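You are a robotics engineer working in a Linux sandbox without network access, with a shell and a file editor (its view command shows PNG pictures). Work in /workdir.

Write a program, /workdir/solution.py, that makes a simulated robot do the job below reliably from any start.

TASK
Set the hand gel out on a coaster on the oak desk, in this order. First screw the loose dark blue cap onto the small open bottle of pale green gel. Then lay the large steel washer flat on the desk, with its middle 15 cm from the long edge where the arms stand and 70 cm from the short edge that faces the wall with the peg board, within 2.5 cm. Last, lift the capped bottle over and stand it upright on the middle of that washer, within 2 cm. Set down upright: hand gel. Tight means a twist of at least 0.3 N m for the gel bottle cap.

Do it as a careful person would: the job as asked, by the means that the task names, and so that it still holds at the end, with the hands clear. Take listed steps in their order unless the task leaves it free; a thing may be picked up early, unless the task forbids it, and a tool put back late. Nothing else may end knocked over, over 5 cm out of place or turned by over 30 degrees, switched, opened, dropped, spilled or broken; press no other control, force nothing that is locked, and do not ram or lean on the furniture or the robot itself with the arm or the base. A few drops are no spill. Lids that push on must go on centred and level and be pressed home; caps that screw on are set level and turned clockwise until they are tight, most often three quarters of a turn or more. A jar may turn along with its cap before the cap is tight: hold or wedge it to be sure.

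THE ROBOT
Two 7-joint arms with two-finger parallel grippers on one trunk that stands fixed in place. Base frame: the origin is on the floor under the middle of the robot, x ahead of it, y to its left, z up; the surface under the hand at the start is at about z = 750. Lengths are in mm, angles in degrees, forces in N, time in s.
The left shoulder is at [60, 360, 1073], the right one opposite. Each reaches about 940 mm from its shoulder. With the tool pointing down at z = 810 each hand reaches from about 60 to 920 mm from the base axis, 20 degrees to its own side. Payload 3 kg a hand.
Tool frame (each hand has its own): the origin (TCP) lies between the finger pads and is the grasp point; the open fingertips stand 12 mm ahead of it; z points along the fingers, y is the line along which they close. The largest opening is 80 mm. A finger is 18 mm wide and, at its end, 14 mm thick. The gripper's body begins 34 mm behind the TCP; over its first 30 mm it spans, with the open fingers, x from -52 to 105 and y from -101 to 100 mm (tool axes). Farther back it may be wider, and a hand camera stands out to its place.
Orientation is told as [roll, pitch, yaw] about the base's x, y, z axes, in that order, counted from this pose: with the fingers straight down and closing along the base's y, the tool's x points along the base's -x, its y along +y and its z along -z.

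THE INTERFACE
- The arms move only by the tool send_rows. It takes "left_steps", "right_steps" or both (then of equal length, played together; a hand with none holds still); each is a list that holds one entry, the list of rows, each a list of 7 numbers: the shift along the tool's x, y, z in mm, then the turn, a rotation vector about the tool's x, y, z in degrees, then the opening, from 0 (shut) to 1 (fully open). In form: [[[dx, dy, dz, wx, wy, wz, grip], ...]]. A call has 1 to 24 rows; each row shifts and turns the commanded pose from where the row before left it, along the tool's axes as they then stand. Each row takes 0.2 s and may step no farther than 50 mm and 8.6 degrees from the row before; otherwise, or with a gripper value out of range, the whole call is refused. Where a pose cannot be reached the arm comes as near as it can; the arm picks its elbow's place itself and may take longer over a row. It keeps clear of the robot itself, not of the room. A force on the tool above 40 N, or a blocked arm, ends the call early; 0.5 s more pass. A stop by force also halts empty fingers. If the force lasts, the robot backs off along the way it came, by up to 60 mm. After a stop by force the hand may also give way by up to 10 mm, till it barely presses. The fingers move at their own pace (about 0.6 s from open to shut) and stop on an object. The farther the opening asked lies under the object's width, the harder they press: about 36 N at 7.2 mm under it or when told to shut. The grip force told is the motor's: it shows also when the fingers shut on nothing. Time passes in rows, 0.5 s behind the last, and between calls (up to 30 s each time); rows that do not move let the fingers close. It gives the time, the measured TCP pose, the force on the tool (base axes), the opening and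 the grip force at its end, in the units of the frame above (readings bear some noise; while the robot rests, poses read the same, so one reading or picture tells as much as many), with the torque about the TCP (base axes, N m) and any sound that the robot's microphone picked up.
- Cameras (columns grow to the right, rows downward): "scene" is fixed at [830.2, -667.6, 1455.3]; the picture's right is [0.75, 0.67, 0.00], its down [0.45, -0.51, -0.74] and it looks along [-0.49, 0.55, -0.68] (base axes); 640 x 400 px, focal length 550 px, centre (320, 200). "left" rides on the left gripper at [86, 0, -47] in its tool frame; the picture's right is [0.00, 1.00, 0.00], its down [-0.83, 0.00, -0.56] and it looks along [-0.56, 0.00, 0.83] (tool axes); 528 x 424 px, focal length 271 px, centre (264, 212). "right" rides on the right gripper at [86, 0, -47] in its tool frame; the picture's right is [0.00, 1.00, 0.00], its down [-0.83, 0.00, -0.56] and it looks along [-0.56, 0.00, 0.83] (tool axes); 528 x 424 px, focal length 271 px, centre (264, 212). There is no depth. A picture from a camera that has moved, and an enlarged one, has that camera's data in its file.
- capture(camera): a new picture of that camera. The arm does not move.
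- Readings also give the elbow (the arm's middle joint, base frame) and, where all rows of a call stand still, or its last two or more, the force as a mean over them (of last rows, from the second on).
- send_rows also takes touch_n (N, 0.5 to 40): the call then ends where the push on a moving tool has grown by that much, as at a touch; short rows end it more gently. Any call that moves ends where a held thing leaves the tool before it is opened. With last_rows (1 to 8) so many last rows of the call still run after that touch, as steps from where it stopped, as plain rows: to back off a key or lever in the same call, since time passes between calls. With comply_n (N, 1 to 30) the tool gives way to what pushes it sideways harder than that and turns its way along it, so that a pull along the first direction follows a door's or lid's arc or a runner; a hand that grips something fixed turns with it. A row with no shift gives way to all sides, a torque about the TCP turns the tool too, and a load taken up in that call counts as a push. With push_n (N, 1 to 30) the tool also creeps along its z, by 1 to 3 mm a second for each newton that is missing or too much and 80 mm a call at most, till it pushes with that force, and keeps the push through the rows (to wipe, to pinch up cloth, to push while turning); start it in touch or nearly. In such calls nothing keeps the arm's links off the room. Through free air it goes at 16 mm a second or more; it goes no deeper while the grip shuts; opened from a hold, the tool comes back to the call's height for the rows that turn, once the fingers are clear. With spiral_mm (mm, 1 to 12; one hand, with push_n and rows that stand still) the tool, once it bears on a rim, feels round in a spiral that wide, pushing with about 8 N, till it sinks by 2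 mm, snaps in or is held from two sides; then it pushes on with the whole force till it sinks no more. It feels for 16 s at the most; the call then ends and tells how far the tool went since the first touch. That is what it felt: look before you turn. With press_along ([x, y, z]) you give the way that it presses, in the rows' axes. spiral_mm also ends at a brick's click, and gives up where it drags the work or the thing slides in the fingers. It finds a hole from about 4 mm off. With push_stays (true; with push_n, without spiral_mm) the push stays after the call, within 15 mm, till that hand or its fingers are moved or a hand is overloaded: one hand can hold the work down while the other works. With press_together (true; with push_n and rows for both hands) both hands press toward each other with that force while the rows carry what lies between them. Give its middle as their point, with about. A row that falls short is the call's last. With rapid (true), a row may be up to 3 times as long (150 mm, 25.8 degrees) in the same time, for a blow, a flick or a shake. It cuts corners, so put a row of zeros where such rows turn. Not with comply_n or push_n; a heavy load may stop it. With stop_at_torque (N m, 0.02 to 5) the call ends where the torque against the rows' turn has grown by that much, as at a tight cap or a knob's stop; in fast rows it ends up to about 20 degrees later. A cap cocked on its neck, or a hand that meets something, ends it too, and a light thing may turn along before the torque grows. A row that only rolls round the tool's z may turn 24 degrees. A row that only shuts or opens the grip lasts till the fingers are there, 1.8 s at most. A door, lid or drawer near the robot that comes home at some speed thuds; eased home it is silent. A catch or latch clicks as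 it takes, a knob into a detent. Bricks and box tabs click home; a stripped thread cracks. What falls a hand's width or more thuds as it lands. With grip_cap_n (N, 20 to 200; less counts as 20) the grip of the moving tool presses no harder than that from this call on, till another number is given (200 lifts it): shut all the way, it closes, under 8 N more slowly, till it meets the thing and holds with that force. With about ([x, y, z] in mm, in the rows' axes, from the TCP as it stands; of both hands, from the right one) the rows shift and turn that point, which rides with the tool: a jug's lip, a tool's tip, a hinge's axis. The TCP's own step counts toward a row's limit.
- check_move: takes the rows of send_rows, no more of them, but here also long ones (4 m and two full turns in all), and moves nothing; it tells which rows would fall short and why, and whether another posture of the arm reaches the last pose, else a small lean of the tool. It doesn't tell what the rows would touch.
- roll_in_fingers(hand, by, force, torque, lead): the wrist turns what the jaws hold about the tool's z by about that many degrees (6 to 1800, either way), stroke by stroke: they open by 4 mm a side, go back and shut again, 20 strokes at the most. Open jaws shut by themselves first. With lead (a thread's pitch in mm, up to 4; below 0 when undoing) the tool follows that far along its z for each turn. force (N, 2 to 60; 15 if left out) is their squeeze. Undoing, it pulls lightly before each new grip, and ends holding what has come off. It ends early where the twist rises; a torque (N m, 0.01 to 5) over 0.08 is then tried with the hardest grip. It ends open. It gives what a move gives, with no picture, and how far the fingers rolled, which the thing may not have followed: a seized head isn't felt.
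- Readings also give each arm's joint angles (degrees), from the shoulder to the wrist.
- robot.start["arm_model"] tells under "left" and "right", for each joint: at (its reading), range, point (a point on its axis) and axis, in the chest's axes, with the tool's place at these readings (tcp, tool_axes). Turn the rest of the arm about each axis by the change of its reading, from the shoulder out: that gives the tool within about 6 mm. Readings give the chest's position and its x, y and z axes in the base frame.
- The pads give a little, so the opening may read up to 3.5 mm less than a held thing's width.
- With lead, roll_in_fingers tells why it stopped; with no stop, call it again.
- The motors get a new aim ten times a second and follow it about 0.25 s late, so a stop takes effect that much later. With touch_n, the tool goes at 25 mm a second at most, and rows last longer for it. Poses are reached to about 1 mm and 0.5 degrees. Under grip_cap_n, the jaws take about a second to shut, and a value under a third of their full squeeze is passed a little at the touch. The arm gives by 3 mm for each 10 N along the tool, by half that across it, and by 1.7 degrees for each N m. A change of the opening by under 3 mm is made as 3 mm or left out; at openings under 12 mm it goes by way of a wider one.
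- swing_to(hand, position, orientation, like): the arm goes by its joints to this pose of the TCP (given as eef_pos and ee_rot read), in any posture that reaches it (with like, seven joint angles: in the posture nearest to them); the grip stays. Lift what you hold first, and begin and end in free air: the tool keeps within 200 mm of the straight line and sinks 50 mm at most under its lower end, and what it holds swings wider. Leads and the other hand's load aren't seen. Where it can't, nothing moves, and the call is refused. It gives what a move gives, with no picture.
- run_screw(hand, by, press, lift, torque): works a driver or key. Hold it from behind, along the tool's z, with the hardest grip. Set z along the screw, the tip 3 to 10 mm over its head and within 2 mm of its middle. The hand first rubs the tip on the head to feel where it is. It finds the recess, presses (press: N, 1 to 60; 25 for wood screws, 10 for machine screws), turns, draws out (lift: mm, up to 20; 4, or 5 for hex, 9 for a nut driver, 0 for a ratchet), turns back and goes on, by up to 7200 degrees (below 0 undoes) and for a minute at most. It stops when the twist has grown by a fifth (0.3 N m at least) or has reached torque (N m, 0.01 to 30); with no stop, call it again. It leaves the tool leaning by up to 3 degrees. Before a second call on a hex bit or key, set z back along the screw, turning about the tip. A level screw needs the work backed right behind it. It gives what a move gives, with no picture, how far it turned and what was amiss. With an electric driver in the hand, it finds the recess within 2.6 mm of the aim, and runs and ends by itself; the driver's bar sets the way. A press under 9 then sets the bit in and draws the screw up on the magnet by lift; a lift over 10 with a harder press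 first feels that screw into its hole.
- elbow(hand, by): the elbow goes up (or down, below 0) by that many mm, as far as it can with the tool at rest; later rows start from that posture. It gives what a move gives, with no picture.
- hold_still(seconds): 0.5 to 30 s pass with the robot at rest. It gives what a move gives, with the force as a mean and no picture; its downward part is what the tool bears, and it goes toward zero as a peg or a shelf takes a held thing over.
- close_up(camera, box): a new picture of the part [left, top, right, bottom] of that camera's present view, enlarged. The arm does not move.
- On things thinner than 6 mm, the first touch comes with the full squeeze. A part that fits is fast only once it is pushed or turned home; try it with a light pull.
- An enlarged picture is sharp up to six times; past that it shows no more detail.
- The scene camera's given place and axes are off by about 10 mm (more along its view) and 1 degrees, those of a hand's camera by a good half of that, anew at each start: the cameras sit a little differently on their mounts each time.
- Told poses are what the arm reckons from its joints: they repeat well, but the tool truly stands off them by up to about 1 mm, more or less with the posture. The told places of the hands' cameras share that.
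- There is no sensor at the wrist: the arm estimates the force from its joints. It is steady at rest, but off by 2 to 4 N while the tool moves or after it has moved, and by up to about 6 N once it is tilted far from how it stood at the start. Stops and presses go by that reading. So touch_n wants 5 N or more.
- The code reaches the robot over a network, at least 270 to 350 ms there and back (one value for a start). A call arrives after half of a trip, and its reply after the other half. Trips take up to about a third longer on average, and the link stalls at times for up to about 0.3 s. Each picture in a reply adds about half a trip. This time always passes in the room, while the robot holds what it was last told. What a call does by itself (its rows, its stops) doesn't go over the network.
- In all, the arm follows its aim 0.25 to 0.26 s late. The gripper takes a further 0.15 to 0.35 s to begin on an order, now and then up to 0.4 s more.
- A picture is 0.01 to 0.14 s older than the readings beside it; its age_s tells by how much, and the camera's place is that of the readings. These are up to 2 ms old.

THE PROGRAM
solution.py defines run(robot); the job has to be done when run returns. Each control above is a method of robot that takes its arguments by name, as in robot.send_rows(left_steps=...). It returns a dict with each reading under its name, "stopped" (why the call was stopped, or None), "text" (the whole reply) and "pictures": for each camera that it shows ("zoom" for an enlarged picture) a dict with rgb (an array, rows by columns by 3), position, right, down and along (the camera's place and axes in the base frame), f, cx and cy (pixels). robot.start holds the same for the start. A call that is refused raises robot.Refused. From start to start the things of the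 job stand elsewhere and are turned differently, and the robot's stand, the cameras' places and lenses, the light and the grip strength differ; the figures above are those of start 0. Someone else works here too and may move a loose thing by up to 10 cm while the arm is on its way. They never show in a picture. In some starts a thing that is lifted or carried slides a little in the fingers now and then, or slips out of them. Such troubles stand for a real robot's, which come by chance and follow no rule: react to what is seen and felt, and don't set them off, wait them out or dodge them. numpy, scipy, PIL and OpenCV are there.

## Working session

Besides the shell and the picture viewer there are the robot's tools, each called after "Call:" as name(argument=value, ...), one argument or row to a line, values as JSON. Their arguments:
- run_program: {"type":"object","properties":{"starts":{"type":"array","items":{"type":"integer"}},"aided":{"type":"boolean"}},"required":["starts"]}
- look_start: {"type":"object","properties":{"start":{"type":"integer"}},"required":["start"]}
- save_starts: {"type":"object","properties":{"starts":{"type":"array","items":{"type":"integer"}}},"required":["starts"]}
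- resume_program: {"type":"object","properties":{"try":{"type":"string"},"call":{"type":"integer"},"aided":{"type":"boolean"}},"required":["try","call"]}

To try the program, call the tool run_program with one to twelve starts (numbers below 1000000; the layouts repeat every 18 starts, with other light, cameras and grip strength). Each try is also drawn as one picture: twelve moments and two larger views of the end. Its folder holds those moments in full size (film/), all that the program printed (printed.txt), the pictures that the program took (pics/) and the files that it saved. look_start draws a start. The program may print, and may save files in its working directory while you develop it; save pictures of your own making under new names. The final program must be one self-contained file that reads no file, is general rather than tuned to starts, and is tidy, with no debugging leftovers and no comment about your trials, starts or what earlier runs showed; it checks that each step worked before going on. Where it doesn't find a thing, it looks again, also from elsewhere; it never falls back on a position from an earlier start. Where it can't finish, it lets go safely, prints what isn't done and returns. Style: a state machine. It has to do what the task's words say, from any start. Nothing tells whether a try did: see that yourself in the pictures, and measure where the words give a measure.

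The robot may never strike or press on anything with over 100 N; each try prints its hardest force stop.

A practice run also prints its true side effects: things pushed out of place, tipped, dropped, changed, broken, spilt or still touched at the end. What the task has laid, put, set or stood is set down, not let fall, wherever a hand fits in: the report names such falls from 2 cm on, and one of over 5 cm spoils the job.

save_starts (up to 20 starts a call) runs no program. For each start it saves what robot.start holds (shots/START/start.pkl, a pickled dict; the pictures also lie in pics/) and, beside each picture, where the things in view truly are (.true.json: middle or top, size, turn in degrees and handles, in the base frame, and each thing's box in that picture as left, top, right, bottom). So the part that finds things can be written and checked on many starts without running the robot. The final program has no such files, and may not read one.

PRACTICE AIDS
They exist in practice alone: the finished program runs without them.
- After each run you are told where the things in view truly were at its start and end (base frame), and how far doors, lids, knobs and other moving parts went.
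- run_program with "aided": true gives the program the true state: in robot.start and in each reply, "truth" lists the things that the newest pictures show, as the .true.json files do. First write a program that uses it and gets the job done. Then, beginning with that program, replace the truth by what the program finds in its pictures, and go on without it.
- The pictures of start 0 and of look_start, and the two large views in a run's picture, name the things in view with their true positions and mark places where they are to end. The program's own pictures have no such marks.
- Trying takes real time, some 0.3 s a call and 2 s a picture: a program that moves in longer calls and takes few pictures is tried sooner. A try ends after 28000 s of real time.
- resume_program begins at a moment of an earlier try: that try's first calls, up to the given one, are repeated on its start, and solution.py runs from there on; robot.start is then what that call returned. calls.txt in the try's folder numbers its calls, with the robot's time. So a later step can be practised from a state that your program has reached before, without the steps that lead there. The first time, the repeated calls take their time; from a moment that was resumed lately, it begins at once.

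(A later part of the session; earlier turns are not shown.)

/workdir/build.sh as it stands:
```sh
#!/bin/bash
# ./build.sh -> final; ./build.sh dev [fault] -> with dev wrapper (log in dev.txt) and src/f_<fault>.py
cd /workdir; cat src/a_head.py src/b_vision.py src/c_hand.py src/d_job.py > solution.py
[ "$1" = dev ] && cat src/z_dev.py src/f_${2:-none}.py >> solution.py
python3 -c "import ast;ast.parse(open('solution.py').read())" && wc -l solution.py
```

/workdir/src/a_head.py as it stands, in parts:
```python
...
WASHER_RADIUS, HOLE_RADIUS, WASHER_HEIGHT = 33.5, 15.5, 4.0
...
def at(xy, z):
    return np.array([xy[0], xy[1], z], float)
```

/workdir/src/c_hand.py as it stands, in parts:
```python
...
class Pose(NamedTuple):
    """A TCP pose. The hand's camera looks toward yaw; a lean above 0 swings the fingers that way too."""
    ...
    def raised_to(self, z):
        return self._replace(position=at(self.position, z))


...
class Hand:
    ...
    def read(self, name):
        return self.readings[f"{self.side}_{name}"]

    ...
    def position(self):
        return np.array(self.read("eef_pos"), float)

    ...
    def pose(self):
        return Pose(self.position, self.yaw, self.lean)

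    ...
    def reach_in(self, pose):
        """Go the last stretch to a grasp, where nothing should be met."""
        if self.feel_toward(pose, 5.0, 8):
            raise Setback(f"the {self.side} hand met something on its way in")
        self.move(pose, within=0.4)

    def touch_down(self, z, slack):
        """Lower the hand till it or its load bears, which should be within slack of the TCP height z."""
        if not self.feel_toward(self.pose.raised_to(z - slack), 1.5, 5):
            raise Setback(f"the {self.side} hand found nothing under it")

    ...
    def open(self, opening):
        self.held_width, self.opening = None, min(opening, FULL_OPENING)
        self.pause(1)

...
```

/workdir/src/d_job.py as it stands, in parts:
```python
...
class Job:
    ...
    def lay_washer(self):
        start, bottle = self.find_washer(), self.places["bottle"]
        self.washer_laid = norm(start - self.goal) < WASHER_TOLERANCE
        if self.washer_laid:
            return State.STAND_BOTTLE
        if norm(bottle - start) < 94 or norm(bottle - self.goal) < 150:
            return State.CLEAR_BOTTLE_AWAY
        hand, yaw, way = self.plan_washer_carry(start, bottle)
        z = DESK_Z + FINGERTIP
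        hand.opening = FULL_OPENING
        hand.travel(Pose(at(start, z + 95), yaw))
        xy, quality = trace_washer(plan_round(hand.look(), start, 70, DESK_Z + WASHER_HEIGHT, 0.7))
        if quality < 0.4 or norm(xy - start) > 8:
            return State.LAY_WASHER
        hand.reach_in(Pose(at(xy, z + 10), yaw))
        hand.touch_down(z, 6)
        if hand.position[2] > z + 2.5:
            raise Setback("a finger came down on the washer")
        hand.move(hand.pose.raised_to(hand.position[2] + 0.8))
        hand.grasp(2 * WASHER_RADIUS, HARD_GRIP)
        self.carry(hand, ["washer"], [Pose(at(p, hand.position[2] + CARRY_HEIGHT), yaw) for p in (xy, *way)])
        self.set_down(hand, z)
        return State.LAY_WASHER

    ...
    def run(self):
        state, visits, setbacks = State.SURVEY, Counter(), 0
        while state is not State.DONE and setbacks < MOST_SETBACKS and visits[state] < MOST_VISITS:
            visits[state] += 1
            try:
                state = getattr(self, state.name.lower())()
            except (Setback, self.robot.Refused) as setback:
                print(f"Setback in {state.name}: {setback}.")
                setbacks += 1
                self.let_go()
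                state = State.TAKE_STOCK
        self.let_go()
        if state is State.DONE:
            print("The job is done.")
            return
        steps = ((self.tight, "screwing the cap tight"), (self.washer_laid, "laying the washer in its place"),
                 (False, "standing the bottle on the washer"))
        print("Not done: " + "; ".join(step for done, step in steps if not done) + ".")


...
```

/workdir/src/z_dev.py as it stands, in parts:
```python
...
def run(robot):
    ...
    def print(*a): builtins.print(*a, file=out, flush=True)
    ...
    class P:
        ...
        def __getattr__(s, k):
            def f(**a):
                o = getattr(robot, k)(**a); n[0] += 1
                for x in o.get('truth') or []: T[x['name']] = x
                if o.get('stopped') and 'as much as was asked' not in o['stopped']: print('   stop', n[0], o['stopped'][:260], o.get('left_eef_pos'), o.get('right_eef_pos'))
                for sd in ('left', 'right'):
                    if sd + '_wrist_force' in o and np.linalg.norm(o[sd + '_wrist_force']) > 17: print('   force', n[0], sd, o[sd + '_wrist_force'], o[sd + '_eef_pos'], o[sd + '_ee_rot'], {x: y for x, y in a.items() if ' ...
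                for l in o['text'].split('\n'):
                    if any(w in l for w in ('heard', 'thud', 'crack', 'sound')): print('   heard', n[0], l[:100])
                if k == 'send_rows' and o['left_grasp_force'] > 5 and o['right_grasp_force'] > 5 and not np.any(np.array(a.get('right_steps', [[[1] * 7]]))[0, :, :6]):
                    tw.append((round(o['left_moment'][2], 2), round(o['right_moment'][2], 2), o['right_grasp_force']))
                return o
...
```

```bash
cd /workdir && for r in 030_start52 031_start52; do python3 - $r <<'E'
import sys
L=[l.split() for l in open('/workdir/runs/'+sys.argv[1]+'/calls.txt') if l.split() and l.split()[0].isdigit()]
t=0; out=[]
for l in L:
    out.append(f"{l[0]}{l[3][:2]}{float(l[1])-t:.1f}"); t=float(l[1])
print(sys.argv[1],' '.join(out[80:]))
E
done; ls runs/030_start52/pics/*.png | sed 's/.*\///; s/.png//' | tr '\n' ' '
```

```text
030_start52 81ca0.4 82se6.0 83ch0.4 84se3.7 85ca0.4 86ch0.7 87se1.1 88ca0.5 89cl0.8 90ch0.9 91se2.1 92ca0.4 93se3.5 94se1.1 95se1.2 96se1.1 97se3.0 98se1.4 99se5.7 100se2.2 101se1.3 102se2.3 103se1.5 104se1.6 105se1.6 106se1.6 107se1.8 108ch0.5 109se1.7 110ca0.4 111cl0.8 112ch0.7 113se1.8 114ca0.4 115cl0.8 116ch0.5 117se1.6 118cl0.3 119ch1.0 120se1.9 121cl0.4 122se3.4 123se1.2 124se1.2 125se1.0 126se1.7 127ch0.5 128se6.0 129se1.2 130ca0.5 131cl0.7 132se1.6 133se1.2 134se1.1 135se1.1 136se2.8 137se1.5 138cl0.6 139cl0.5 140se1.7 141se3.7 142se2.3 143se1.5 144se1.7 145se1.6 146se1.6 147se2.4 148se1.7 149se1.1 150se1.7 151se1.5 152se3.7 153se2.1 154se1.5 155se1.5 156se1.4 157se1.2 158se2.3 159se1.8 160se1.1 161se1.5 162se1.6 163se3.7 164se2.1 165se1.5 166cl0.3 167se2.0 168se1.3 169se1.4 170ch0.5 171se2.1 172ca0.4 173cl0.8 174ch0.7 175se1.5 176cl0.4 177ch1.3 178se1.6 179cl0.5 180se3.3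 181se1.1 182se1.8 183se1.5 184se1.6 185se1.6 186se1.5 187ch0.4 188se2.0 189ca0.4 190cl0.7 191ch0.6 192se1.5 193cl0.5 194se5.4 195se2.5 196se5.6 197se1.9 198se1.8 199ca0.4 200se4.5 201se1.1 202se1.1 203se1.1 204se1.9 205se1.3 206se2.8 207se1.0 208se1.2 209se1.1 210se2.2 211se1.8 212se1.5 213se1.5 214se1.5 215se1.5 216se1.5 217se1.5 218se1.6 219se1.5 220se1.5 221se1.5 222se1.5 223se1.5 224se1.5 225se1.4 226se1.6 227se1.6 228se1.5 229se1.7 230se1.5 231se1.4 232se1.5 233se1.9 234se1.5 235se4.5 236se1.1 237se3.4 238ch0.3 239se4.3 240ca0.4 241ch1.0 242se2.1 243ca0.4 244se5.3 245se1.0 246se1.1 247se1.1 248se2.5 249se1.5 250se1.1 251se2.2 252se1.3 253se5.1 254se2.3 255se1.6 256se1.5 257se1.3 258se1.6 259se2.4 260ch0.3 261se1.2 262ca0.4 263se1.4 264se3.4 265ch0.4 266se3.3 267ca0.4 268cl0.8 269ch0.6 270se1.7 271cl0.3 272se4.0 273ch0.4 274ch0.4 275se5.2 276cl0.5 277se4.0 278se1.1 279se1.2 280se1.1 281se2.3 282se1.3 283se5.8 284se5.5 285se1.2 286ca0.4 287cl0.6 288cl0.6 289se1.5 290se2.3 291se1.1 292se2.5 293se1.4 294se1.6 295se1.3 296se1.3 297se1.8 298cl0.3 299se2.4 300ch0.4 301se1.8 302ca0.5 303cl0.7 304ch0.6 305se1.7 306cl0.3 307se6.2 308se1.3
031_start52 81ca0.5 82se6.0 83ch0.4 84se4.2 85se1.9 86ca0.4 87ch0.7 88se1.1 89ca0.4 90cl0.7 91ch1.0 92se2.1 93ca0.4 94se3.7 95se1.1 96se2.9 97se1.2 98se5.9 99se2.2 100se2.3 101se1.5 102se1.6 103se1.6 104se1.5 105se1.7 106ch0.4 107se1.5 108ca0.4 109cl0.8 110ch0.9 111se1.8 112ca0.3 113cl0.9 114ch0.6 115se1.5 116cl0.4 117ch0.9 118se1.6 119cl0.4 120se3.6 121se1.1 122se1.1 123se1.1 124se1.7 125ch0.5 126se5.7 127se1.2 128ca0.5 129cl0.6 130se1.5 131se1.1 132se1.1 133se1.1 134se2.3 135se1.7 136cl0.4 137se1.4 138se1.1 139se1.1 140se1.1 141se2.2 142se1.6 143cl0.3 144se1.4 145se1.1 146se1.1 147se1.1 148se2.3 149se1.7 150cl0.4 151se1.4 152se1.2 153se1.1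 154se1.0 155se2.3 156se1.7 157cl0.4 158se1.3 159se1.1 160se1.1 161se1.1 162se2.3 163se1.7 164cl0.3 165se1.3 166se1.1 167se1.1 168se1.1 169se2.3 170se1.8 171cl0.3 172se1.3 173se1.1 174se1.2 175se1.1 176se2.2 177se1.7 178cl0.4 179se1.4 180se1.1 181se1.1 182se1.1 183se3.5 184se1.6 185cl0.3 186cl0.7 187se1.8 188se3.7 189se2.1 190se1.6 191se1.6 192se1.6 193se1.6 194se2.2 195se1.7 196se1.2 197se1.1 198se1.2 199se1.5 200se1.6 201se3.7 202se2.1 203se1.5 204se1.7 205se1.6 206se1.4 207se2.3 208se1.7 209se1.1 210se1.1 211se1.2 212se1.2 213se1.5 214se3.7 215se2.1 216se1.5 217cl0.3 218se1.9 219se1.3 220se1.5 221ch0.5 222se1.9 223ca0.4 224cl0.7 225ch0.6 226se1.5 227cl0.5 228ch0.9 229se1.7 230cl0.4 231se3.5 232se1.1 233se1.1 234se1.2 235se1.7 236se1.4 237se1.6 238se1.6 239se1.5 240ch0.4 241se1.8 242ca0.5 243cl0.7 244ch0.5 245se1.7 246cl0.3 247se5.2 248se2.3 249se5.7 250se2.0 251se1.9 252ca0.4 253se4.7 254se1.1 255se1.1 256se1.1 257se1.7 258se1.5 259se2.9 260se1.2 261se1.1 262se1.2 263se1.7 264se1.7 265se1.5 266se1.5 267se1.6 268se1.5 269se1.5 270se1.6 271se1.5 272se1.5 273se1.5 274se1.5 275se1.5 276se1.6 277se1.5 278se1.5 279se1.7 280se1.6 281se1.5 282se1.7 283se1.4 284se1.3 285se1.8 286se1.7 287se1.6 288se4.4 289se1.1 290se4.1 291ch0.4 292se3.5 293ca0.4 294ch0.6 295se1.5 296ca0.4 297se4.8 298se1.1 299se1.1 300se1.1 301se2.8 302se1.5 303se1.1 304se2.4 305se1.3 306se5.1 307se2.6 308se1.4 309se1.6 310se1.7 311se1.5 312se2.3 313ch0.4 314se1.2 315ca0.5 316se1.3 317se2.5 318ch0.5 319se3.8 320ca0.4 321cl0.7 322ch0.5 323se2.3 324cl0.4 325se3.3 326ch0.4 327ch0.4 328se5.5 329cl0.3 330se4.3 331se1.0 332se1.1 333se1.1 334se2.3 335se1.4 336se5.7 337se5.5 338se1.1 339ca0.4 340cl0.7 341cl0.6 342se1.6 343se2.4 344se1.1 345se1.2 346se1.0 347se1.1 348se2.6 349se1.4 350se1.6 351se1.6 352se1.4 353se1.7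 354cl0.4 355se2.3 356ch0.5 357se1.8 358ca0.4 359cl0.6 360ch0.6 361se1.5 362cl0.3 363se6.3 364se1.3
000_left 000_right 000_scene 005_right 008_right 012_right 016_right 020_zoom 023_zoom 027_zoom 030_zoom 034_zoom 037_zoom 041_zoom 044_zoom 053_left 056_left 060_left 063_zoom 067_zoom 071_zoom 074_zoom 078_zoom 081_zoom 085_zoom 088_zoom 094_left 098_left 103_right 107_right 108_zoom 111_right 133_right 134_zoom 138_right 139_zoom 142_zoom 145_zoom 156_right 157_zoom 165_zoom 166_zoom 197_zoom 203_right 204_zoom 208_zoom 211_zoom 222_right 223_zoom 226_zoom 233_left 278_left 281_left 302_left 307_right 308_zoom 311_zoom 317_zoom 328_left 329_zoom 330_zoom 340_zoom 345_left 346_zoom 349_zoom 
```

```bash
cd /workdir && cat > solution.py <<'E'
def run(robot):
    s = robot.start
    print(s.get("stopped"), s["left_eef_pos"], s["left_wrist_force"], s["right_eef_pos"], s["right_wrist_force"])
E
```

```text
(no output)
```

Call:
resume_program(
  try="030_start52",
  call=249,
)

```text
start 52: the program ran to its end; ended at 386 s after 0 calls; force stops 1, the hardest at 40 N; side effects: none; picture: runs/032_start52/film.png
truly, at the start (base frame, mm): hand gel bottle middle [481.0, -36.0, 794.0], turned 151.0 degrees; large steel washer middle [617.0, 87.0, 752.0], turned 4.0 degrees; oak desk top top [425.0, 200.0, 750.0], turned -90.0 degrees; small usb plug middle [778.0, -183.0, 753.0], turned -58.0 degrees; blue press top middle [450.0, -100.0, 774.0], turned to 0.0 degrees (shut 0.0, open 20.0); gel bottle cap middle [450.0, -100.0, 760.0], turned -90.0 degrees; rechargeable battery middle [623.0, 429.0, 778.0], turned -16.0 degrees; rechargeable battery middle [587.0, 429.0, 778.0], turned 95.0 degrees; audio lead middle [796.0, -303.0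, 759.0]; test button middle [710.0, 435.0, 786.0], slid to -0.0 (shut 0.0, open 2.0); battery tester lid middle [761.0, 435.0, 806.0], turned to -0.0 degrees (shut 0.0, open 125.0); adapter lead middle [817.0, -320.0, 769.0]; rechargeable battery middle [623.0, 465.0, 778.0], turned -53.0 degrees; rechargeable battery middle [587.0, 465.0, 778.0], turned 58.0 degrees; battery rack middle [605.0, 465.0, 761.0], turned -90.0 degrees; battery tester middle [742.0, 435.0, 779.0], turned -90.0 degrees
truly, at the end (base frame, mm): hand gel bottle middle [601.0, -167.0, 794.0], turned -91.0 degrees; large steel washer middle [617.0, 87.0, 752.0], turned 4.0 degrees; oak desk top top [425.0, 200.0, 750.0], turned -90.0 degrees; gel bottle cap middle [601.0, -167.0, 836.0], turned 7.0 degrees; blue press top middle [601.0, -167.0, 850.0], turned to 0.0 degrees (shut 0.0, open 20.0); small usb plug middle [778.0, -183.0, 753.0], turned -58.0 degrees; rechargeable battery middle [623.0, 429.0, 778.0], turned -16.0 degrees; rechargeable battery middle [587.0, 429.0, 778.0], turned 95.0 degrees; parts scale middle [480.0, -605.0, 759.0], turned -90.0 degrees; parts scale tare button middle [394.0, -660.0, 769.0], slid to -0.0 (shut 0.0, open 2.0); test button middle [710.0, 435.0, 786.0], slid to -0.0 (shut 0.0, open 2.0); battery tester middle [742.0, 435.0, 779.0], turned -90.0 degrees; battery rack middle [605.0, 465.0, 761.0], turned -90.0 degrees; rechargeable battery middle [623.0, 465.0, 778.0], turned -53.0 degrees; rechargeable battery middle [587.0, 465.0, 778.0], turned 58.0 degrees; battery tester lid middle [761.0, 435.0, 806.0], turned to -0.0 degrees (shut 0.0, open 125.0)
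truly, parts that move: blue press top turns from 0 (shut) to 20 (open) degrees: 0 at the start, 0 to 0 on the way, 0 at the end; test button slides from 0 (shut) to 2 (open) mm: -0 at the start, -0 to -0 on the way, -0 at the end; battery tester lid turns from 0 (shut) to 125 (open) degrees: -0 at the start, -0 to -0 on the way, -0 at the end; motor test rig lid turns from 0 (shut) to 125 (open) degrees: -0 at the start, -0 to -0 on the way, -0 at the end; battery charger lid turns from 0 (shut) to 125 (open) degrees: -0 at the start, -0 to -0 on the way, -0 at the end; microphone clip turns from 0 (shut) to 18 (open) degrees: -0 at the start, -0 to -0 on the way, -0 at the end; parts scale tare button slides from 0 (shut) to 2 (open) mm: -0 at the start, -0 to -0 on the way, -0 at the end
stopped in row 3 (left hand): the force on the tool changed by as much as was asked; the commanded pose now lies on the row's line, as far along as the tool got [615.0, 87.0, 762.4] [0.5, -2.6, 1.6] [420.3, -520.1, 1100.3] [1.0, -0.5, 1.0]
```

Call:
resume_program(
  try="030_start52",
  call=137,
)

```text
start 52: the program ran to its end; ended at 198 s after 0 calls; force stops 0; side effects: gel bottle/cap is still touched; picture: runs/033_start52/film.png
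truly, at the start (base frame, mm): hand gel bottle middle [481.0, -36.0, 794.0], turned 151.0 degrees; large steel washer middle [617.0, 87.0, 752.0], turned 4.0 degrees; oak desk top top [425.0, 200.0, 750.0], turned -90.0 degrees; small usb plug middle [778.0, -183.0, 753.0], turned -58.0 degrees; blue press top middle [450.0, -100.0, 774.0], turned to 0.0 degrees (shut 0.0, open 20.0); gel bottle cap middle [450.0, -100.0, 760.0], turned -90.0 degrees; rechargeable battery middle [623.0, 429.0, 778.0], turned -16.0 degrees; rechargeable battery middle [587.0, 429.0, 778.0], turned 95.0 degrees; audio lead middle [796.0, -303.0, 759.0]; test button middle [710.0, 435.0, 786.0], slid to -0.0 (shut 0.0, open 2.0); battery tester lid middle [761.0, 435.0, 806.0], turned to -0.0 degrees (shut 0.0, open 125.0); adapter lead middle [817.0, -320.0, 769.0]; rechargeable battery middle [623.0, 465.0, 778.0], turned -53.0 degrees; rechargeable battery middle [587.0, 465.0, 778.0], turned 58.0 degrees; battery rack middle [605.0, 465.0, 761.0], turned -90.0 degrees; battery tester middle [742.0, 435.0, 779.0], turned -90.0 degrees
truly, at the end (base frame, mm): hand gel bottle middle [600.0, -165.0, 795.0], turned -138.0 degrees; large steel washer middle [617.0, 87.0, 752.0], turned 4.0 degrees; gel bottle cap middle [600.0, -165.0, 840.0], turned 49.0 degrees; blue press top middle [600.0, -165.0, 854.0], turned to 0.0 degrees (shut 0.0, open 20.0); small usb plug middle [778.0, -183.0, 753.0], turned -58.0 degrees; audio lead middle [796.0, -303.0, 759.0]; adapter lead middle [817.0, -320.0, 769.0]; power lead middle [782.0, -406.0, 754.0]; usb lead middle [792.0, -416.0, 752.0]; white video plug middle [958.0, -245.0, 765.0], turned -82.0 degrees; rechargeable battery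 middle [587.0, 501.0, 778.0], turned 21.0 degrees; rechargeable battery middle [587.0, 465.0, 778.0], turned 58.0 degrees; rechargeable battery middle [587.0, 429.0, 778.0], turned 95.0 degrees; rechargeable battery middle [623.0, 501.0, 778.0], turned -90.0 degrees; rechargeable battery middle [623.0, 465.0, 778.0], turned -53.0 degrees; circuit board middle [605.0, 645.0, 757.0], turned -90.0 degrees
truly, parts that move: blue press top turns from 0 (shut) to 20 (open) degrees: 0 at the start, 0 to 0 on the way, 0 at the end; test button slides from 0 (shut) to 2 (open) mm: -0 at the start, -0 to -0 on the way, -0 at the end; battery tester lid turns from 0 (shut) to 125 (open) degrees: -0 at the start, -0 to -0 on the way, -0 at the end; motor test rig lid turns from 0 (shut) to 125 (open) degrees: -0 at the start, -0 to -0 on the way, -0 at the end; battery charger lid turns from 0 (shut) to 125 (open) degrees: -0 at the start, -0 to -0 on the way, -0 at the end
stopped in row 3 (right hand): the force on the tool changed by as much as was asked; the commanded pose now lies on the row's line, as far along as the tool got [400.0, 560.4, 1100.8] [-2.3, -0.1, 1.1] [600.6, -165.5, 848.5] [0.1, -3.1, 1.6]
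```

Call:
resume_program(
  try="030_start52",
  call=200,
)

```text
start 52: the program ran to its end; ended at 304 s after 0 calls; force stops 0; side effects: none; picture: runs/034_start52/film.png
truly, at the start (base frame, mm): hand gel bottle middle [481.0, -36.0, 794.0], turned 151.0 degrees; large steel washer middle [617.0, 87.0, 752.0], turned 4.0 degrees; oak desk top top [425.0, 200.0, 750.0], turned -90.0 degrees; small usb plug middle [778.0, -183.0, 753.0], turned -58.0 degrees; blue press top middle [450.0, -100.0, 774.0], turned to 0.0 degrees (shut 0.0, open 20.0); gel bottle cap middle [450.0, -100.0, 760.0], turned -90.0 degrees; rechargeable battery middle [623.0, 429.0, 778.0], turned -16.0 degrees; rechargeable battery middle [587.0, 429.0, 778.0], turned 95.0 degrees; audio lead middle [796.0, -303.0, 759.0]; test button middle [710.0, 435.0, 786.0], slid to -0.0 (shut 0.0, open 2.0); battery tester lid middle [761.0, 435.0, 806.0], turned to -0.0 degrees (shut 0.0, open 125.0); adapter lead middle [817.0, -320.0, 769.0]; rechargeable battery middle [623.0, 465.0, 778.0], turned -53.0 degrees; rechargeable battery middle [587.0, 465.0, 778.0], turned 58.0 degrees; battery rack middle [605.0, 465.0, 761.0], turned -90.0 degrees; battery tester middle [742.0, 435.0, 779.0], turned -90.0 degrees
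truly, at the end (base frame, mm): hand gel bottle middle [601.0, -166.0, 794.0], turned -91.0 degrees; large steel washer middle [617.0, 87.0, 752.0], turned 4.0 degrees; oak desk top top [425.0, 200.0, 750.0], turned -90.0 degrees; gel bottle cap middle [601.0, -166.0, 836.0], turned 32.0 degrees; blue press top middle [601.0, -166.0, 850.0], turned to 0.0 degrees (shut 0.0, open 20.0); small usb plug middle [778.0, -183.0, 753.0], turned -58.0 degrees; audio lead middle [796.0, -303.0, 759.0]; adapter lead middle [817.0, -320.0, 769.0]; power lead middle [782.0, -406.0, 754.0]; usb lead middle [792.0, -416.0, 752.0]; white video plug middle [958.0, -245.0, 765.0], turned -82.0 degrees; clip microphone middle [901.0, -445.0, 768.0], turned -90.0 degrees; network lead middle [908.0, -452.0, 754.0]; parts scale middle [480.0, -605.0, 759.0], turned -90.0 degrees; microphone plug middle [787.0, -575.0, 754.0], turned 99.0 degrees; microphone lead middle [884.0, -514.0, 775.0]
truly, parts that move: blue press top turns from 0 (shut) to 20 (open) degrees: 0 at the start, 0 to 0 on the way, 0 at the end; test button slides from 0 (shut) to 2 (open) mm: -0 at the start, -0 to -0 on the way, -0 at the end; battery tester lid turns from 0 (shut) to 125 (open) degrees: -0 at the start, -0 to -0 on the way, -0 at the end
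None [599.8, -163.5, 805.6] [-3.1, -1.5, 0.0] [600.6, -236.7, 900.0] [-2.7, -4.6, -0.5]
```

Call:
resume_program(
  try="030_start52",
  call=248,
)

```text
start 52: the program ran to its end; ended at 385 s after 0 calls; force stops 1, the hardest at 40 N; side effects: none; picture: runs/035_start52/film.png
truly, at the start (base frame, mm): hand gel bottle middle [481.0, -36.0, 794.0], turned 151.0 degrees; large steel washer middle [617.0, 87.0, 752.0], turned 4.0 degrees; oak desk top top [425.0, 200.0, 750.0], turned -90.0 degrees; small usb plug middle [778.0, -183.0, 753.0], turned -58.0 degrees; blue press top middle [450.0, -100.0, 774.0], turned to 0.0 degrees (shut 0.0, open 20.0); gel bottle cap middle [450.0, -100.0, 760.0], turned -90.0 degrees; rechargeable battery middle [623.0, 429.0, 778.0], turned -16.0 degrees; rechargeable battery middle [587.0, 429.0, 778.0], turned 95.0 degrees; audio lead middle [796.0, -303.0, 759.0]; test button middle [710.0, 435.0, 786.0], slid to -0.0 (shut 0.0, open 2.0); battery tester lid middle [761.0, 435.0, 806.0], turned to -0.0 degrees (shut 0.0, open 125.0); adapter lead middle [817.0, -320.0, 769.0]; rechargeable battery middle [623.0, 465.0, 778.0], turned -53.0 degrees; rechargeable battery middle [587.0, 465.0, 778.0], turned 58.0 degrees; battery rack middle [605.0, 465.0, 761.0], turned -90.0 degrees; battery tester middle [742.0, 435.0, 779.0], turned -90.0 degrees
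truly, at the end (base frame, mm): hand gel bottle middle [601.0, -167.0, 794.0], turned -91.0 degrees; large steel washer middle [617.0, 87.0, 752.0], turned 4.0 degrees; oak desk top top [425.0, 200.0, 750.0], turned -90.0 degrees; gel bottle cap middle [601.0, -167.0, 836.0], turned 7.0 degrees; blue press top middle [601.0, -167.0, 850.0], turned to 0.0 degrees (shut 0.0, open 20.0); small usb plug middle [778.0, -183.0, 753.0], turned -58.0 degrees; parts scale middle [480.0, -605.0, 759.0], turned -90.0 degrees; parts scale tare button middle [394.0, -660.0, 769.0], slid to -0.0 (shut 0.0, open 2.0); motor switch middle [532.0, -794.0, 791.0], slid to 0.0 (shut 0.0, open 12.0); audio lead middle [796.0, -303.0, 759.0]; motor test rig lid middle [561.0, -800.0, 807.0], turned to -0.0 degrees (shut 0.0, open 125.0); front thumb screw middle [689.0, -510.0, 758.0], turned to 0.0 degrees (shut 0.0, open 720.0); monitor lead plug middle [702.0, -491.0, 758.0], turned 0.0 degrees; video adapter middle [702.0, -436.0, 759.0], turned 0.0 degrees
truly, parts that move: blue press top turns from 0 (shut) to 20 (open) degrees: 0 at the start, 0 to 0 on the way, 0 at the end; test button slides from 0 (shut) to 2 (open) mm: -0 at the start, -0 to -0 on the way, -0 at the end; battery tester lid turns from 0 (shut) to 125 (open) degrees: -0 at the start, -0 to -0 on the way, -0 at the end; microphone clip turns from 0 (shut) to 18 (open) degrees: -0 at the start, -0 to -0 on the way, -0 at the end; motor test rig lid turns from 0 (shut) to 125 (open) degrees: -0 at the start, -0 to -0 on the way, -0 at the end; parts scale tare button slides from 0 (shut) to 2 (open) mm: -0 at the start, -0 to -0 on the way, -0 at the end; motor switch slides from 0 (shut) to 12 (open) mm: 0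 at the start, 0 to 0 on the way, 0 at the end; front thumb screw turns from 0 (shut) to 720 (open) degrees: 0 at the start, 0 to 0 on the way, 0 at the end
stopped in row 9 (left hand): the force on the tool passed its limit at 40 N (the readings are from after the stop); the commanded pose is now the measured one [615.1, 87.0, 762.4] [0.4, -2.2, 1.5] [420.3, -520.1, 1100.3] [1.1, -0.4, 0.9]
```

```bash
cd /workdir && python3 - <<'E'
def rep(p,a,b):
    s=open(p).read(); assert s.count(a)==1,(a,s.count(a)); open(p,'w').write(s.replace(a,b))
h='src/c_hand.py'; d='src/d_job.py'
rep(h,'''    def touch_down(self, z, slack):''','''    def touch_down(self, z, slack, step=1.5):''')
rep(h,'''self.pose.raised_to(z - slack), 1.5, 5):''','''self.pose.raised_to(z - slack), step, 5):''')
rep(d,'''        hand.reach_in(Pose(at(xy, z + 10), yaw))
        hand.touch_down(z, 6)
''','''        hand.reach_in(Pose(at(xy, z + 8), yaw))
        hand.touch_down(z, 6, step=0.6)     # slowly, since nothing gives between the fingertips and the desk
''')
rep(d,'''            except (Setback, self.robot.Refused) as setback:''','''            except (Setback, ValueError, self.robot.Refused) as setback:''')
E
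./build.sh; sed -n '/def lay_washer/,/def plan_washer_carry/p' src/d_job.py
```

```text
1389 solution.py
    def lay_washer(self):
        start, bottle = self.find_washer(), self.places["bottle"]
        self.washer_laid = norm(start - self.goal) < WASHER_TOLERANCE
        if self.washer_laid:
            return State.STAND_BOTTLE
        if norm(bottle - start) < 94 or norm(bottle - self.goal) < 150:
            return State.CLEAR_BOTTLE_AWAY
        hand, yaw, way = self.plan_washer_carry(start, bottle)
        z = DESK_Z + FINGERTIP
        hand.opening = FULL_OPENING
        hand.travel(Pose(at(start, z + 95), yaw))
        xy, quality = trace_washer(plan_round(hand.look(), start, 70, DESK_Z + WASHER_HEIGHT, 0.7))
        if quality < 0.4 or norm(xy - start) > 8:
            return State.LAY_WASHER
        hand.reach_in(Pose(at(xy, z + 8), yaw))
        hand.touch_down(z, 6, step=0.6)     # slowly, since nothing gives between the fingertips and the desk
        if hand.position[2] > z + 2.5:
            raise Setback("a finger came down on the washer")
        hand.move(hand.pose.raised_to(hand.position[2] + 0.8))
        hand.grasp(2 * WASHER_RADIUS, HARD_GRIP)
        self.carry(hand, ["washer"], [Pose(at(p, hand.position[2] + CARRY_HEIGHT), yaw) for p in (xy, *way)])
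        self.set_down(hand, z)
        return State.LAY_WASHER

    def plan_washer_carry(self, start, bottle):
```

```bash
cd /workdir && python3 - <<'E'
p='src/z_dev.py'; s=open(p).read()
s=s.replace("                for l in o['text']","""                if a.get('touch_n') and o.get('stopped') and min(o['left_eef_pos'][2], o['right_eef_pos'][2]) < 766: print('   touch', n[0], o['stopped'][:60], o['left_eef_pos'], o['left_wrist_force'])
                for l in o['text']""")
open(p,'w').write(s)
E
./build.sh dev none
```

```text
1431 solution.py
```

Call:
run_program(
  starts=[24,13,52],
  aided=true,
)

```text
start 24: the program ran to its end; ended at 526 s after 355 calls; force stops 0; side effects: none; picture: runs/036_start24/film.png
truly, at the start (base frame, mm): hand gel bottle middle [456.0, -223.0, 794.0], turned 131.0 degrees; large steel washer middle [707.0, 46.0, 752.0], turned -25.0 degrees; oak desk top top [475.0, 200.0, 750.0], turned -90.0 degrees; blue press top middle [500.0, -100.0, 774.0], turned to 0.0 degrees (shut 0.0, open 20.0); gel bottle cap middle [500.0, -100.0, 760.0], turned -90.0 degrees; rechargeable battery middle [637.0, 429.0, 778.0], turned 95.0 degrees; rechargeable battery middle [673.0, 429.0, 778.0], turned -16.0 degrees; video adapter middle [752.0, -435.0, 759.0], turned 0.0 degrees; rechargeable battery middle [637.0, 465.0, 778.0], turned 58.0 degrees; test button middle [760.0, 435.0, 786.0], slid to -0.0 (shut 0.0, open 2.0); rechargeable battery middle [673.0, 465.0, 778.0], turned -53.0 degrees; battery rack middle [655.0, 465.0, 761.0], turned -90.0 degrees; battery tester lid middle [811.0, 435.0, 806.0], turned to -0.0 degrees (shut 0.0, open 125.0); monitor lead plug middle [752.0, -490.0, 758.0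], turned 0.0 degrees; front thumb screw middle [739.0, -510.0, 758.0], turned to 0.0 degrees (shut 0.0, open 720.0); audio lead middle [846.0, -303.0, 759.0]
truly, at the end (base frame, mm): hand gel bottle middle [496.0, 240.0, 799.0], turned 14.0 degrees; large steel washer middle [491.0, 250.0, 752.0], turned -26.0 degrees; oak desk top top [475.0, 200.0, 750.0], turned -90.0 degrees; parts scale tare button middle [444.0, -660.0, 769.0], slid to -0.0 (shut 0.0, open 2.0); parts scale middle [530.0, -605.0, 759.0], turned -90.0 degrees; blue press top middle [496.0, 240.0, 854.0], turned to 0.0 degrees (shut 0.0, open 20.0); gel bottle cap middle [496.0, 240.0, 840.0], turned -38.0 degrees; motor switch middle [582.0, -794.0, 791.0], slid to 0.0 (shut 0.0, open 12.0)
truly, parts that move: blue press top turns from 0 (shut) to 20 (open) degrees: 0 at the start, 0 to 0 on the way, 0 at the end; test button slides from 0 (shut) to 2 (open) mm: -0 at the start, -0 to -0 on the way, -0 at the end; battery tester lid turns from 0 (shut) to 125 (open) degrees: -0 at the start, -0 to -0 on the way, -0 at the end; front thumb screw turns from 0 (shut) to 720 (open) degrees: 0 at the start, 0 to 0 on the way, 0 at the end; heat dial turns from -135 (shut) to 135 (open) degrees: -135 at the start, -135 to -135 on the way, -135 at the end; soldering station button slides from 0 (shut) to 2 (open) mm: -0 at the start, -0 to -0 on the way, -0 at the end; microphone clip turns from 0 (shut) to 18 (open) degrees: -0 at the start, -0 to -0 on the way, -0 at the end; motor test rig lid turns from 0 (shut) to 125 (open) degrees: -0 at the start, -0 to -0 on the way, -0 at the end

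start 13: the program ran to its end; ended at 461 s after 315 calls; force stops 0; side effects: none; picture: runs/036_start13/film.png
truly, at the start (base frame, mm): hand gel bottle middle [400.0, -402.0, 794.0], turned 102.0 degrees; large steel washer middle [790.0, 215.0, 752.0], turned -177.0 degrees; oak desk top top [475.0, 200.0, 750.0], turned -90.0 degrees; blue press top middle [500.0, -100.0, 774.0], turned to 0.0 degrees (shut 0.0, open 20.0); gel bottle cap middle [500.0, -100.0, 760.0], turned -90.0 degrees; rechargeable battery middle [637.0, 429.0, 778.0], turned 95.0 degrees; rechargeable battery middle [673.0, 429.0, 778.0], turned -16.0 degrees; rechargeable battery middle [637.0, 465.0, 778.0], turned 58.0 degrees; rechargeable battery middle [673.0, 465.0, 778.0], turned -53.0 degrees; video adapter middle [752.0, -436.0, 759.0], turned 0.0 degrees; battery rack middle [655.0, 465.0, 761.0], turned -90.0 degrees; small usb plug middle [828.0, -183.0, 753.0], turned -58.0 degrees; rechargeable battery middle [637.0, 501.0, 778.0], turned 21.0 degrees; audio lead middle [846.0, -303.0, 759.0]; test button middle [760.0, 435.0, 786.0], slid to -0.0 (shut 0.0, open 2.0); rechargeable battery middle [673.0, 501.0, 778.0], turned -90.0 degrees
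truly, at the end (base frame, mm): hand gel bottle middle [493.0, 238.0, 799.0], turned 15.0 degrees; large steel washer middle [489.0, 248.0, 752.0], turned -177.0 degrees; oak desk top top [475.0, 200.0, 750.0], turned -90.0 degrees; parts scale tare button middle [444.0, -660.0, 769.0], slid to -0.0 (shut 0.0, open 2.0); parts scale middle [530.0, -605.0, 759.0], turned -90.0 degrees; blue press top middle [493.0, 238.0, 854.0], turned to 0.0 degrees (shut 0.0, open 20.0); rechargeable battery middle [637.0, 429.0, 778.0], turned 95.0 degrees; gel bottle cap middle [493.0, 238.0, 840.0], turned -84.0 degrees; battery rack middle [655.0, 465.0, 761.0], turned -90.0 degrees; motor switch middle [582.0, -794.0, 791.0], slid to 0.0 (shut 0.0, open 12.0); motor test rig lid middle [611.0, -800.0, 807.0], turned to -0.0 degrees (shut 0.0, open 125.0)
truly, parts that move: blue press top turns from 0 (shut) to 20 (open) degrees: 0 at the start, 0 to 0 on the way, 0 at the end; test button slides from 0 (shut) to 2 (open) mm: -0 at the start, -0 to -0 on the way, -0 at the end; motor test rig lid turns from 0 (shut) to 125 (open) degrees: -0 at the start, -0 to -0 on the way, -0 at the end; battery tester lid turns from 0 (shut) to 125 (open) degrees: -0 at the start, -0 to -0 on the way, -0 at the end; heat dial turns from -135 (shut) to 135 (open) degrees: -135 at the start, -135 to -135 on the way, -135 at the end; parts scale tare button slides from 0 (shut) to 2 (open) mm: -0 at the start, -0 to -0 on the way, -0 at the end; microphone clip turns from 0 (shut) to 18 (open) degrees: -0 at the start, -0 to -0 on the way, -0 at the end; motor switch slides from 0 (shut) to 12 (open) mm: 0 at the start, 0 to 0 on the way, 0 at the end

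start 52: the program ran to its end; ended at 488 s after 319 calls; force stops 0; side effects: none; picture: runs/036_start52/film.png
truly, at the start (base frame, mm): hand gel bottle middle [481.0, -36.0, 794.0], turned 151.0 degrees; large steel washer middle [617.0, 87.0, 752.0], turned 4.0 degrees; oak desk top top [425.0, 200.0, 750.0], turned -90.0 degrees; small usb plug middle [778.0, -183.0, 753.0], turned -58.0 degrees; blue press top middle [450.0, -100.0, 774.0], turned to 0.0 degrees (shut 0.0, open 20.0); gel bottle cap middle [450.0, -100.0, 760.0], turned -90.0 degrees; rechargeable battery middle [623.0, 429.0, 778.0], turned -16.0 degrees; rechargeable battery middle [587.0, 429.0, 778.0], turned 95.0 degrees; audio lead middle [796.0, -303.0, 759.0]; test button middle [710.0, 435.0, 786.0], slid to -0.0 (shut 0.0, open 2.0); battery tester lid middle [761.0, 435.0, 806.0], turned to -0.0 degrees (shut 0.0, open 125.0); adapter lead middle [817.0, -320.0, 769.0]; rechargeable battery middle [623.0, 465.0, 778.0], turned -53.0 degrees; rechargeable battery middle [587.0, 465.0, 778.0], turned 58.0 degrees; battery rack middle [605.0, 465.0, 761.0], turned -90.0 degrees; battery tester middle [742.0, 435.0, 779.0], turned -90.0 degrees
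truly, at the end (base frame, mm): hand gel bottle middle [448.0, 241.0, 799.0], turned -159.0 degrees; large steel washer middle [443.0, 250.0, 752.0], turned 4.0 degrees; oak desk top top [425.0, 200.0, 750.0], turned -90.0 degrees; parts scale middle [480.0, -605.0, 759.0], turned -90.0 degrees; parts scale tare button middle [394.0, -660.0, 769.0], slid to -0.0 (shut 0.0, open 2.0); blue press top middle [448.0, 241.0, 854.0], turned to 0.0 degrees (shut 0.0, open 20.0); gel bottle cap middle [448.0, 241.0, 840.0], turned -57.0 degrees; motor switch middle [532.0, -794.0, 791.0], slid to 0.0 (shut 0.0, open 12.0); motor test rig lid middle [561.0, -800.0, 807.0], turned to -0.0 degrees (shut 0.0, open 125.0); front thumb screw middle [689.0, -510.0, 758.0], turned to 0.0 degrees (shut 0.0, open 720.0); monitor lead plug middle [702.0, -491.0, 758.0], turned 0.0 degrees
truly, parts that move: blue press top turns from 0 (shut) to 20 (open) degrees: 0 at the start, 0 to 0 on the way, 0 at the end; test button slides from 0 (shut) to 2 (open) mm: -0 at the start, -0 to -0 on the way, -0 at the end; battery tester lid turns from 0 (shut) to 125 (open) degrees: -0 at the start, -0 to -0 on the way, -0 at the end; motor test rig lid turns from 0 (shut) to 125 (open) degrees: -0 at the start, -0 to -0 on the way, -0 at the end; heat dial turns from -135 (shut) to 135 (open) degrees: -135 at the start, -135 to -135 on the way, -135 at the end; microphone clip turns from 0 (shut) to 18 (open) degrees: -0 at the start, -0 to -0 on the way, -0 at the end; parts scale tare button slides from 0 (shut) to 2 (open) mm: -0 at the start, -0 to -0 on the way, -0 at the end; motor switch slides from 0 (shut) to 12 (open) mm: 0 at the start, 0 to 0 on the way, 0 at the end
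```

```bash
cd /workdir && ./build.sh; for d in runs/036_*; do echo == $d; grep -v '^ *$' $d/dev.txt | sed -n '/tighten_cap/,$p' | grep -v '^tw' | sed -E "s/'//g; s/, /,/g" | cut -c1-200; done
```

```text
1389 solution.py
== runs/036_start13
tighten_cap call 241 t337 {c: [598.8,-165.0],b: [598.8,-165.0],w: [788.9,215.2]} y90 | h[599,-166,794]y89t0 g[599,-166,836]y-11t0 l[790,215,752]y-177t0
   touch 254 stopped in row 14 (left hand): the force on the tool changed [790.9,215.0,762.8] [1.8,0.2,1.9]
   touch 255 stopped in row 5 (left hand): the force on the tool changed  [790.7,215.2,762.3] [0.5,-0.5,2.2]
   touch 262 stopped in row 7 (left hand): the force on the tool changed  [489.6,248.3,763.1] [1.7,0.3,0.3]
   touch 263 stopped in row 3 (left hand): the force on the tool changed  [489.6,248.4,763.1] [2.1,0.3,0.1]
lay_washer call 267 t384 {c: [598.8,-165.0],b: [598.8,-165.0],w: [489.3,249.3]} y90 | h[599,-166,794]y89t0 g[599,-166,836]y-11t0 l[489,248,752]y-177t0
lay_washer call 270 t385 {c: [598.8,-165.0],b: [598.8,-165.0],w: [488.3,248.3]} y90 | h[599,-166,794]y89t0 g[599,-166,836]y-11t0 l[489,248,752]y-177t0
stand_bottle call 306 t447 {c: [492.3,238.0],b: [492.3,238.0],w: [489.7,248.6]} y89 | h[493,238,799]y15t0 g[493,238,840]y-84t0 l[489,248,752]y-177t0
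The washer lies 1 mm from its place; the bottle stands on it,11 mm from its middle.
check_result call 313 t452 {c: [492.8,238.0],b: [492.8,238.0],w: [489.3,248.7]} y21 | h[493,238,799]y15t0 g[493,238,840]y-84t0 l[489,248,752]y-177t0
The job is done.
mounts [1.1 2.3 0.3 0.8 0.  0.4] [-2.3 -0.8 -3.4  0.4 -0.6 -0.3] goal [489.2 249.3] true [490. 250.]
== runs/036_start24
tighten_cap call 282 t405 {c: [602.5,-167.1],b: [602.5,-167.1],w: [706.1,46.4]} y89 | h[603,-167,794]y90t0 g[603,-167,836]y39t0 l[707,46,752]y-25t0
   touch 295 stopped in row 17 (left hand): the force on the tool changed [705.1,45.5,762.4] [-0.9,-2.1,0.1]
   touch 296 stopped in row 6 (left hand): the force on the tool changed  [705.3,45.3,762.4] [-0.8,-1.4,0.2]
   touch 302 stopped in row 6 (left hand): the force on the tool changed  [488.4,250.4,763.0] [0.7,-3.6,0.9]
   touch 303 stopped in row 3 (left hand): the force on the tool changed  [488.4,250.4,763.0] [1.3,-2.8,1.3]
lay_washer call 307 t451 {c: [602.5,-167.1],b: [602.5,-167.1],w: [488.4,250.1]} y89 | h[603,-167,794]y90t0 g[603,-167,836]y39t0 l[491,250,752]y-26t0
lay_washer call 310 t453 {c: [602.5,-167.1],b: [602.5,-167.1],w: [489.4,250.1]} y89 | h[603,-167,794]y90t0 g[603,-167,836]y39t0 l[491,250,752]y-26t0
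stand_bottle call 346 t513 {c: [493.7,240.0],b: [493.7,240.0],w: [490.8,251.1]} y91 | h[496,240,799]y14t0 g[496,240,840]y-38t0 l[491,250,752]y-26t0
The washer lies 2 mm from its place; the bottle stands on it,12 mm from its middle.
check_result call 353 t518 {c: [495.8,240.7],b: [495.8,240.7],w: [489.7,250.6]} y11 | h[496,240,799]y14t0 g[496,240,840]y-38t0 l[491,250,752]y-26t0
The job is done.
mounts [ 2.2  0.8 -8.6  0.2  0.3  0.2] [-0.9  2.1 -3.3 -0.6  0.5 -0.3] goal [488.1 250.5] true [490. 250.]
== runs/036_start52
tighten_cap call 244 t360 {c: [598.7,-167.3],b: [598.7,-167.3],w: [616.9,86.4]} y92 | h[600,-167,794]y-91t0 g[600,-167,836]y11t0 l[617,87,752]y4t0
   touch 257 stopped in row 17 (left hand): the force on the tool changed [616.1,85.9,762.3] [0.9,-0.9,2.3]
   touch 258 stopped in row 4 (left hand): the force on the tool changed  [616.2,86.1,762.3] [0.3,-1.4,2.6]
   touch 264 stopped in row 7 (left hand): the force on the tool changed  [441.9,249.7,763.2] [0.2,-0.4,1.7]
   touch 265 stopped in row 2 (left hand): the force on the tool changed  [441.9,249.7,763.2] [0.3,-0.9,1.3]
lay_washer call 269 t407 {c: [598.7,-167.3],b: [598.7,-167.3],w: [441.7,249.5]} y92 | h[600,-167,794]y-91t0 g[600,-167,836]y11t0 l[443,250,752]y4t0
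lay_washer call 272 t409 {c: [598.7,-167.3],b: [598.7,-167.3],w: [441.6,249.7]} y92 | h[600,-167,794]y-91t0 g[600,-167,836]y11t0 l[443,250,752]y4t0
stand_bottle call 310 t475 {c: [447.1,238.5],b: [447.1,238.5],w: [443.1,249.6]} y88 | h[448,241,799]y-159t0 g[448,241,840]y-57t0 l[443,250,752]y4t0
The washer lies 1 mm from its place; the bottle stands on it,10 mm from its middle.
check_result call 317 t480 {c: [447.8,241.1],b: [447.8,241.1],w: [442.2,250.0]} y24 | h[448,241,799]y-159t0 g[448,241,840]y-57t0 l[443,250,752]y4t0
The job is done.
mounts [ 3.2  2.  -3.9 -0.8  0.  -0.1] [-1.5  1.3 -4.9 -0.4  0.2  0.4] goal [441.8 249.7] true [440. 250.]
```

```bash
cd /workdir && python3 - <<'E'
def rep(p,a,b):
    s=open(p).read(); assert s.count(a)==1,(a,s.count(a)); open(p,'w').write(s.replace(a,b))
rep('src/d_job.py','if hand.position[2] > z + 2.5:','if hand.position[2] > z + WASHER_HEIGHT - 0.7:')
import random
random.seed(4)
xs=[18*random.randrange(10,50000)+k for k in list(range(18))*2]
print(xs)
E
./build.sh; cp solution.py tmp/sol_037.py; grep -n "print(" solution.py; grep -c truth solution.py
```

```text
[278622, 357949, 121880, 850953, 467392, 565079, 182994, 106459, 78650, 23553, 473914, 648281, 341544, 69601, 261986, 613995, 633274, 425159, 326556, 203851, 125426, 308919, 253084, 30425, 755970, 307195, 320750, 228357, 194608, 365699, 341850, 739795, 863564, 439485, 102490, 714887]
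1389 solution.py
1163:        print(f"The cap is tight: it took a twist of {twist:.2f} N m.")
1261:        print(f"The washer lies {off_goal:.0f} mm from its place; "
1375:                print(f"Setback in {state.name}: {setback}.")
1381:            print("The job is done.")
1385:        print("Not done: " + "; ".join(step for done, step in steps if not done) + ".")
0
```

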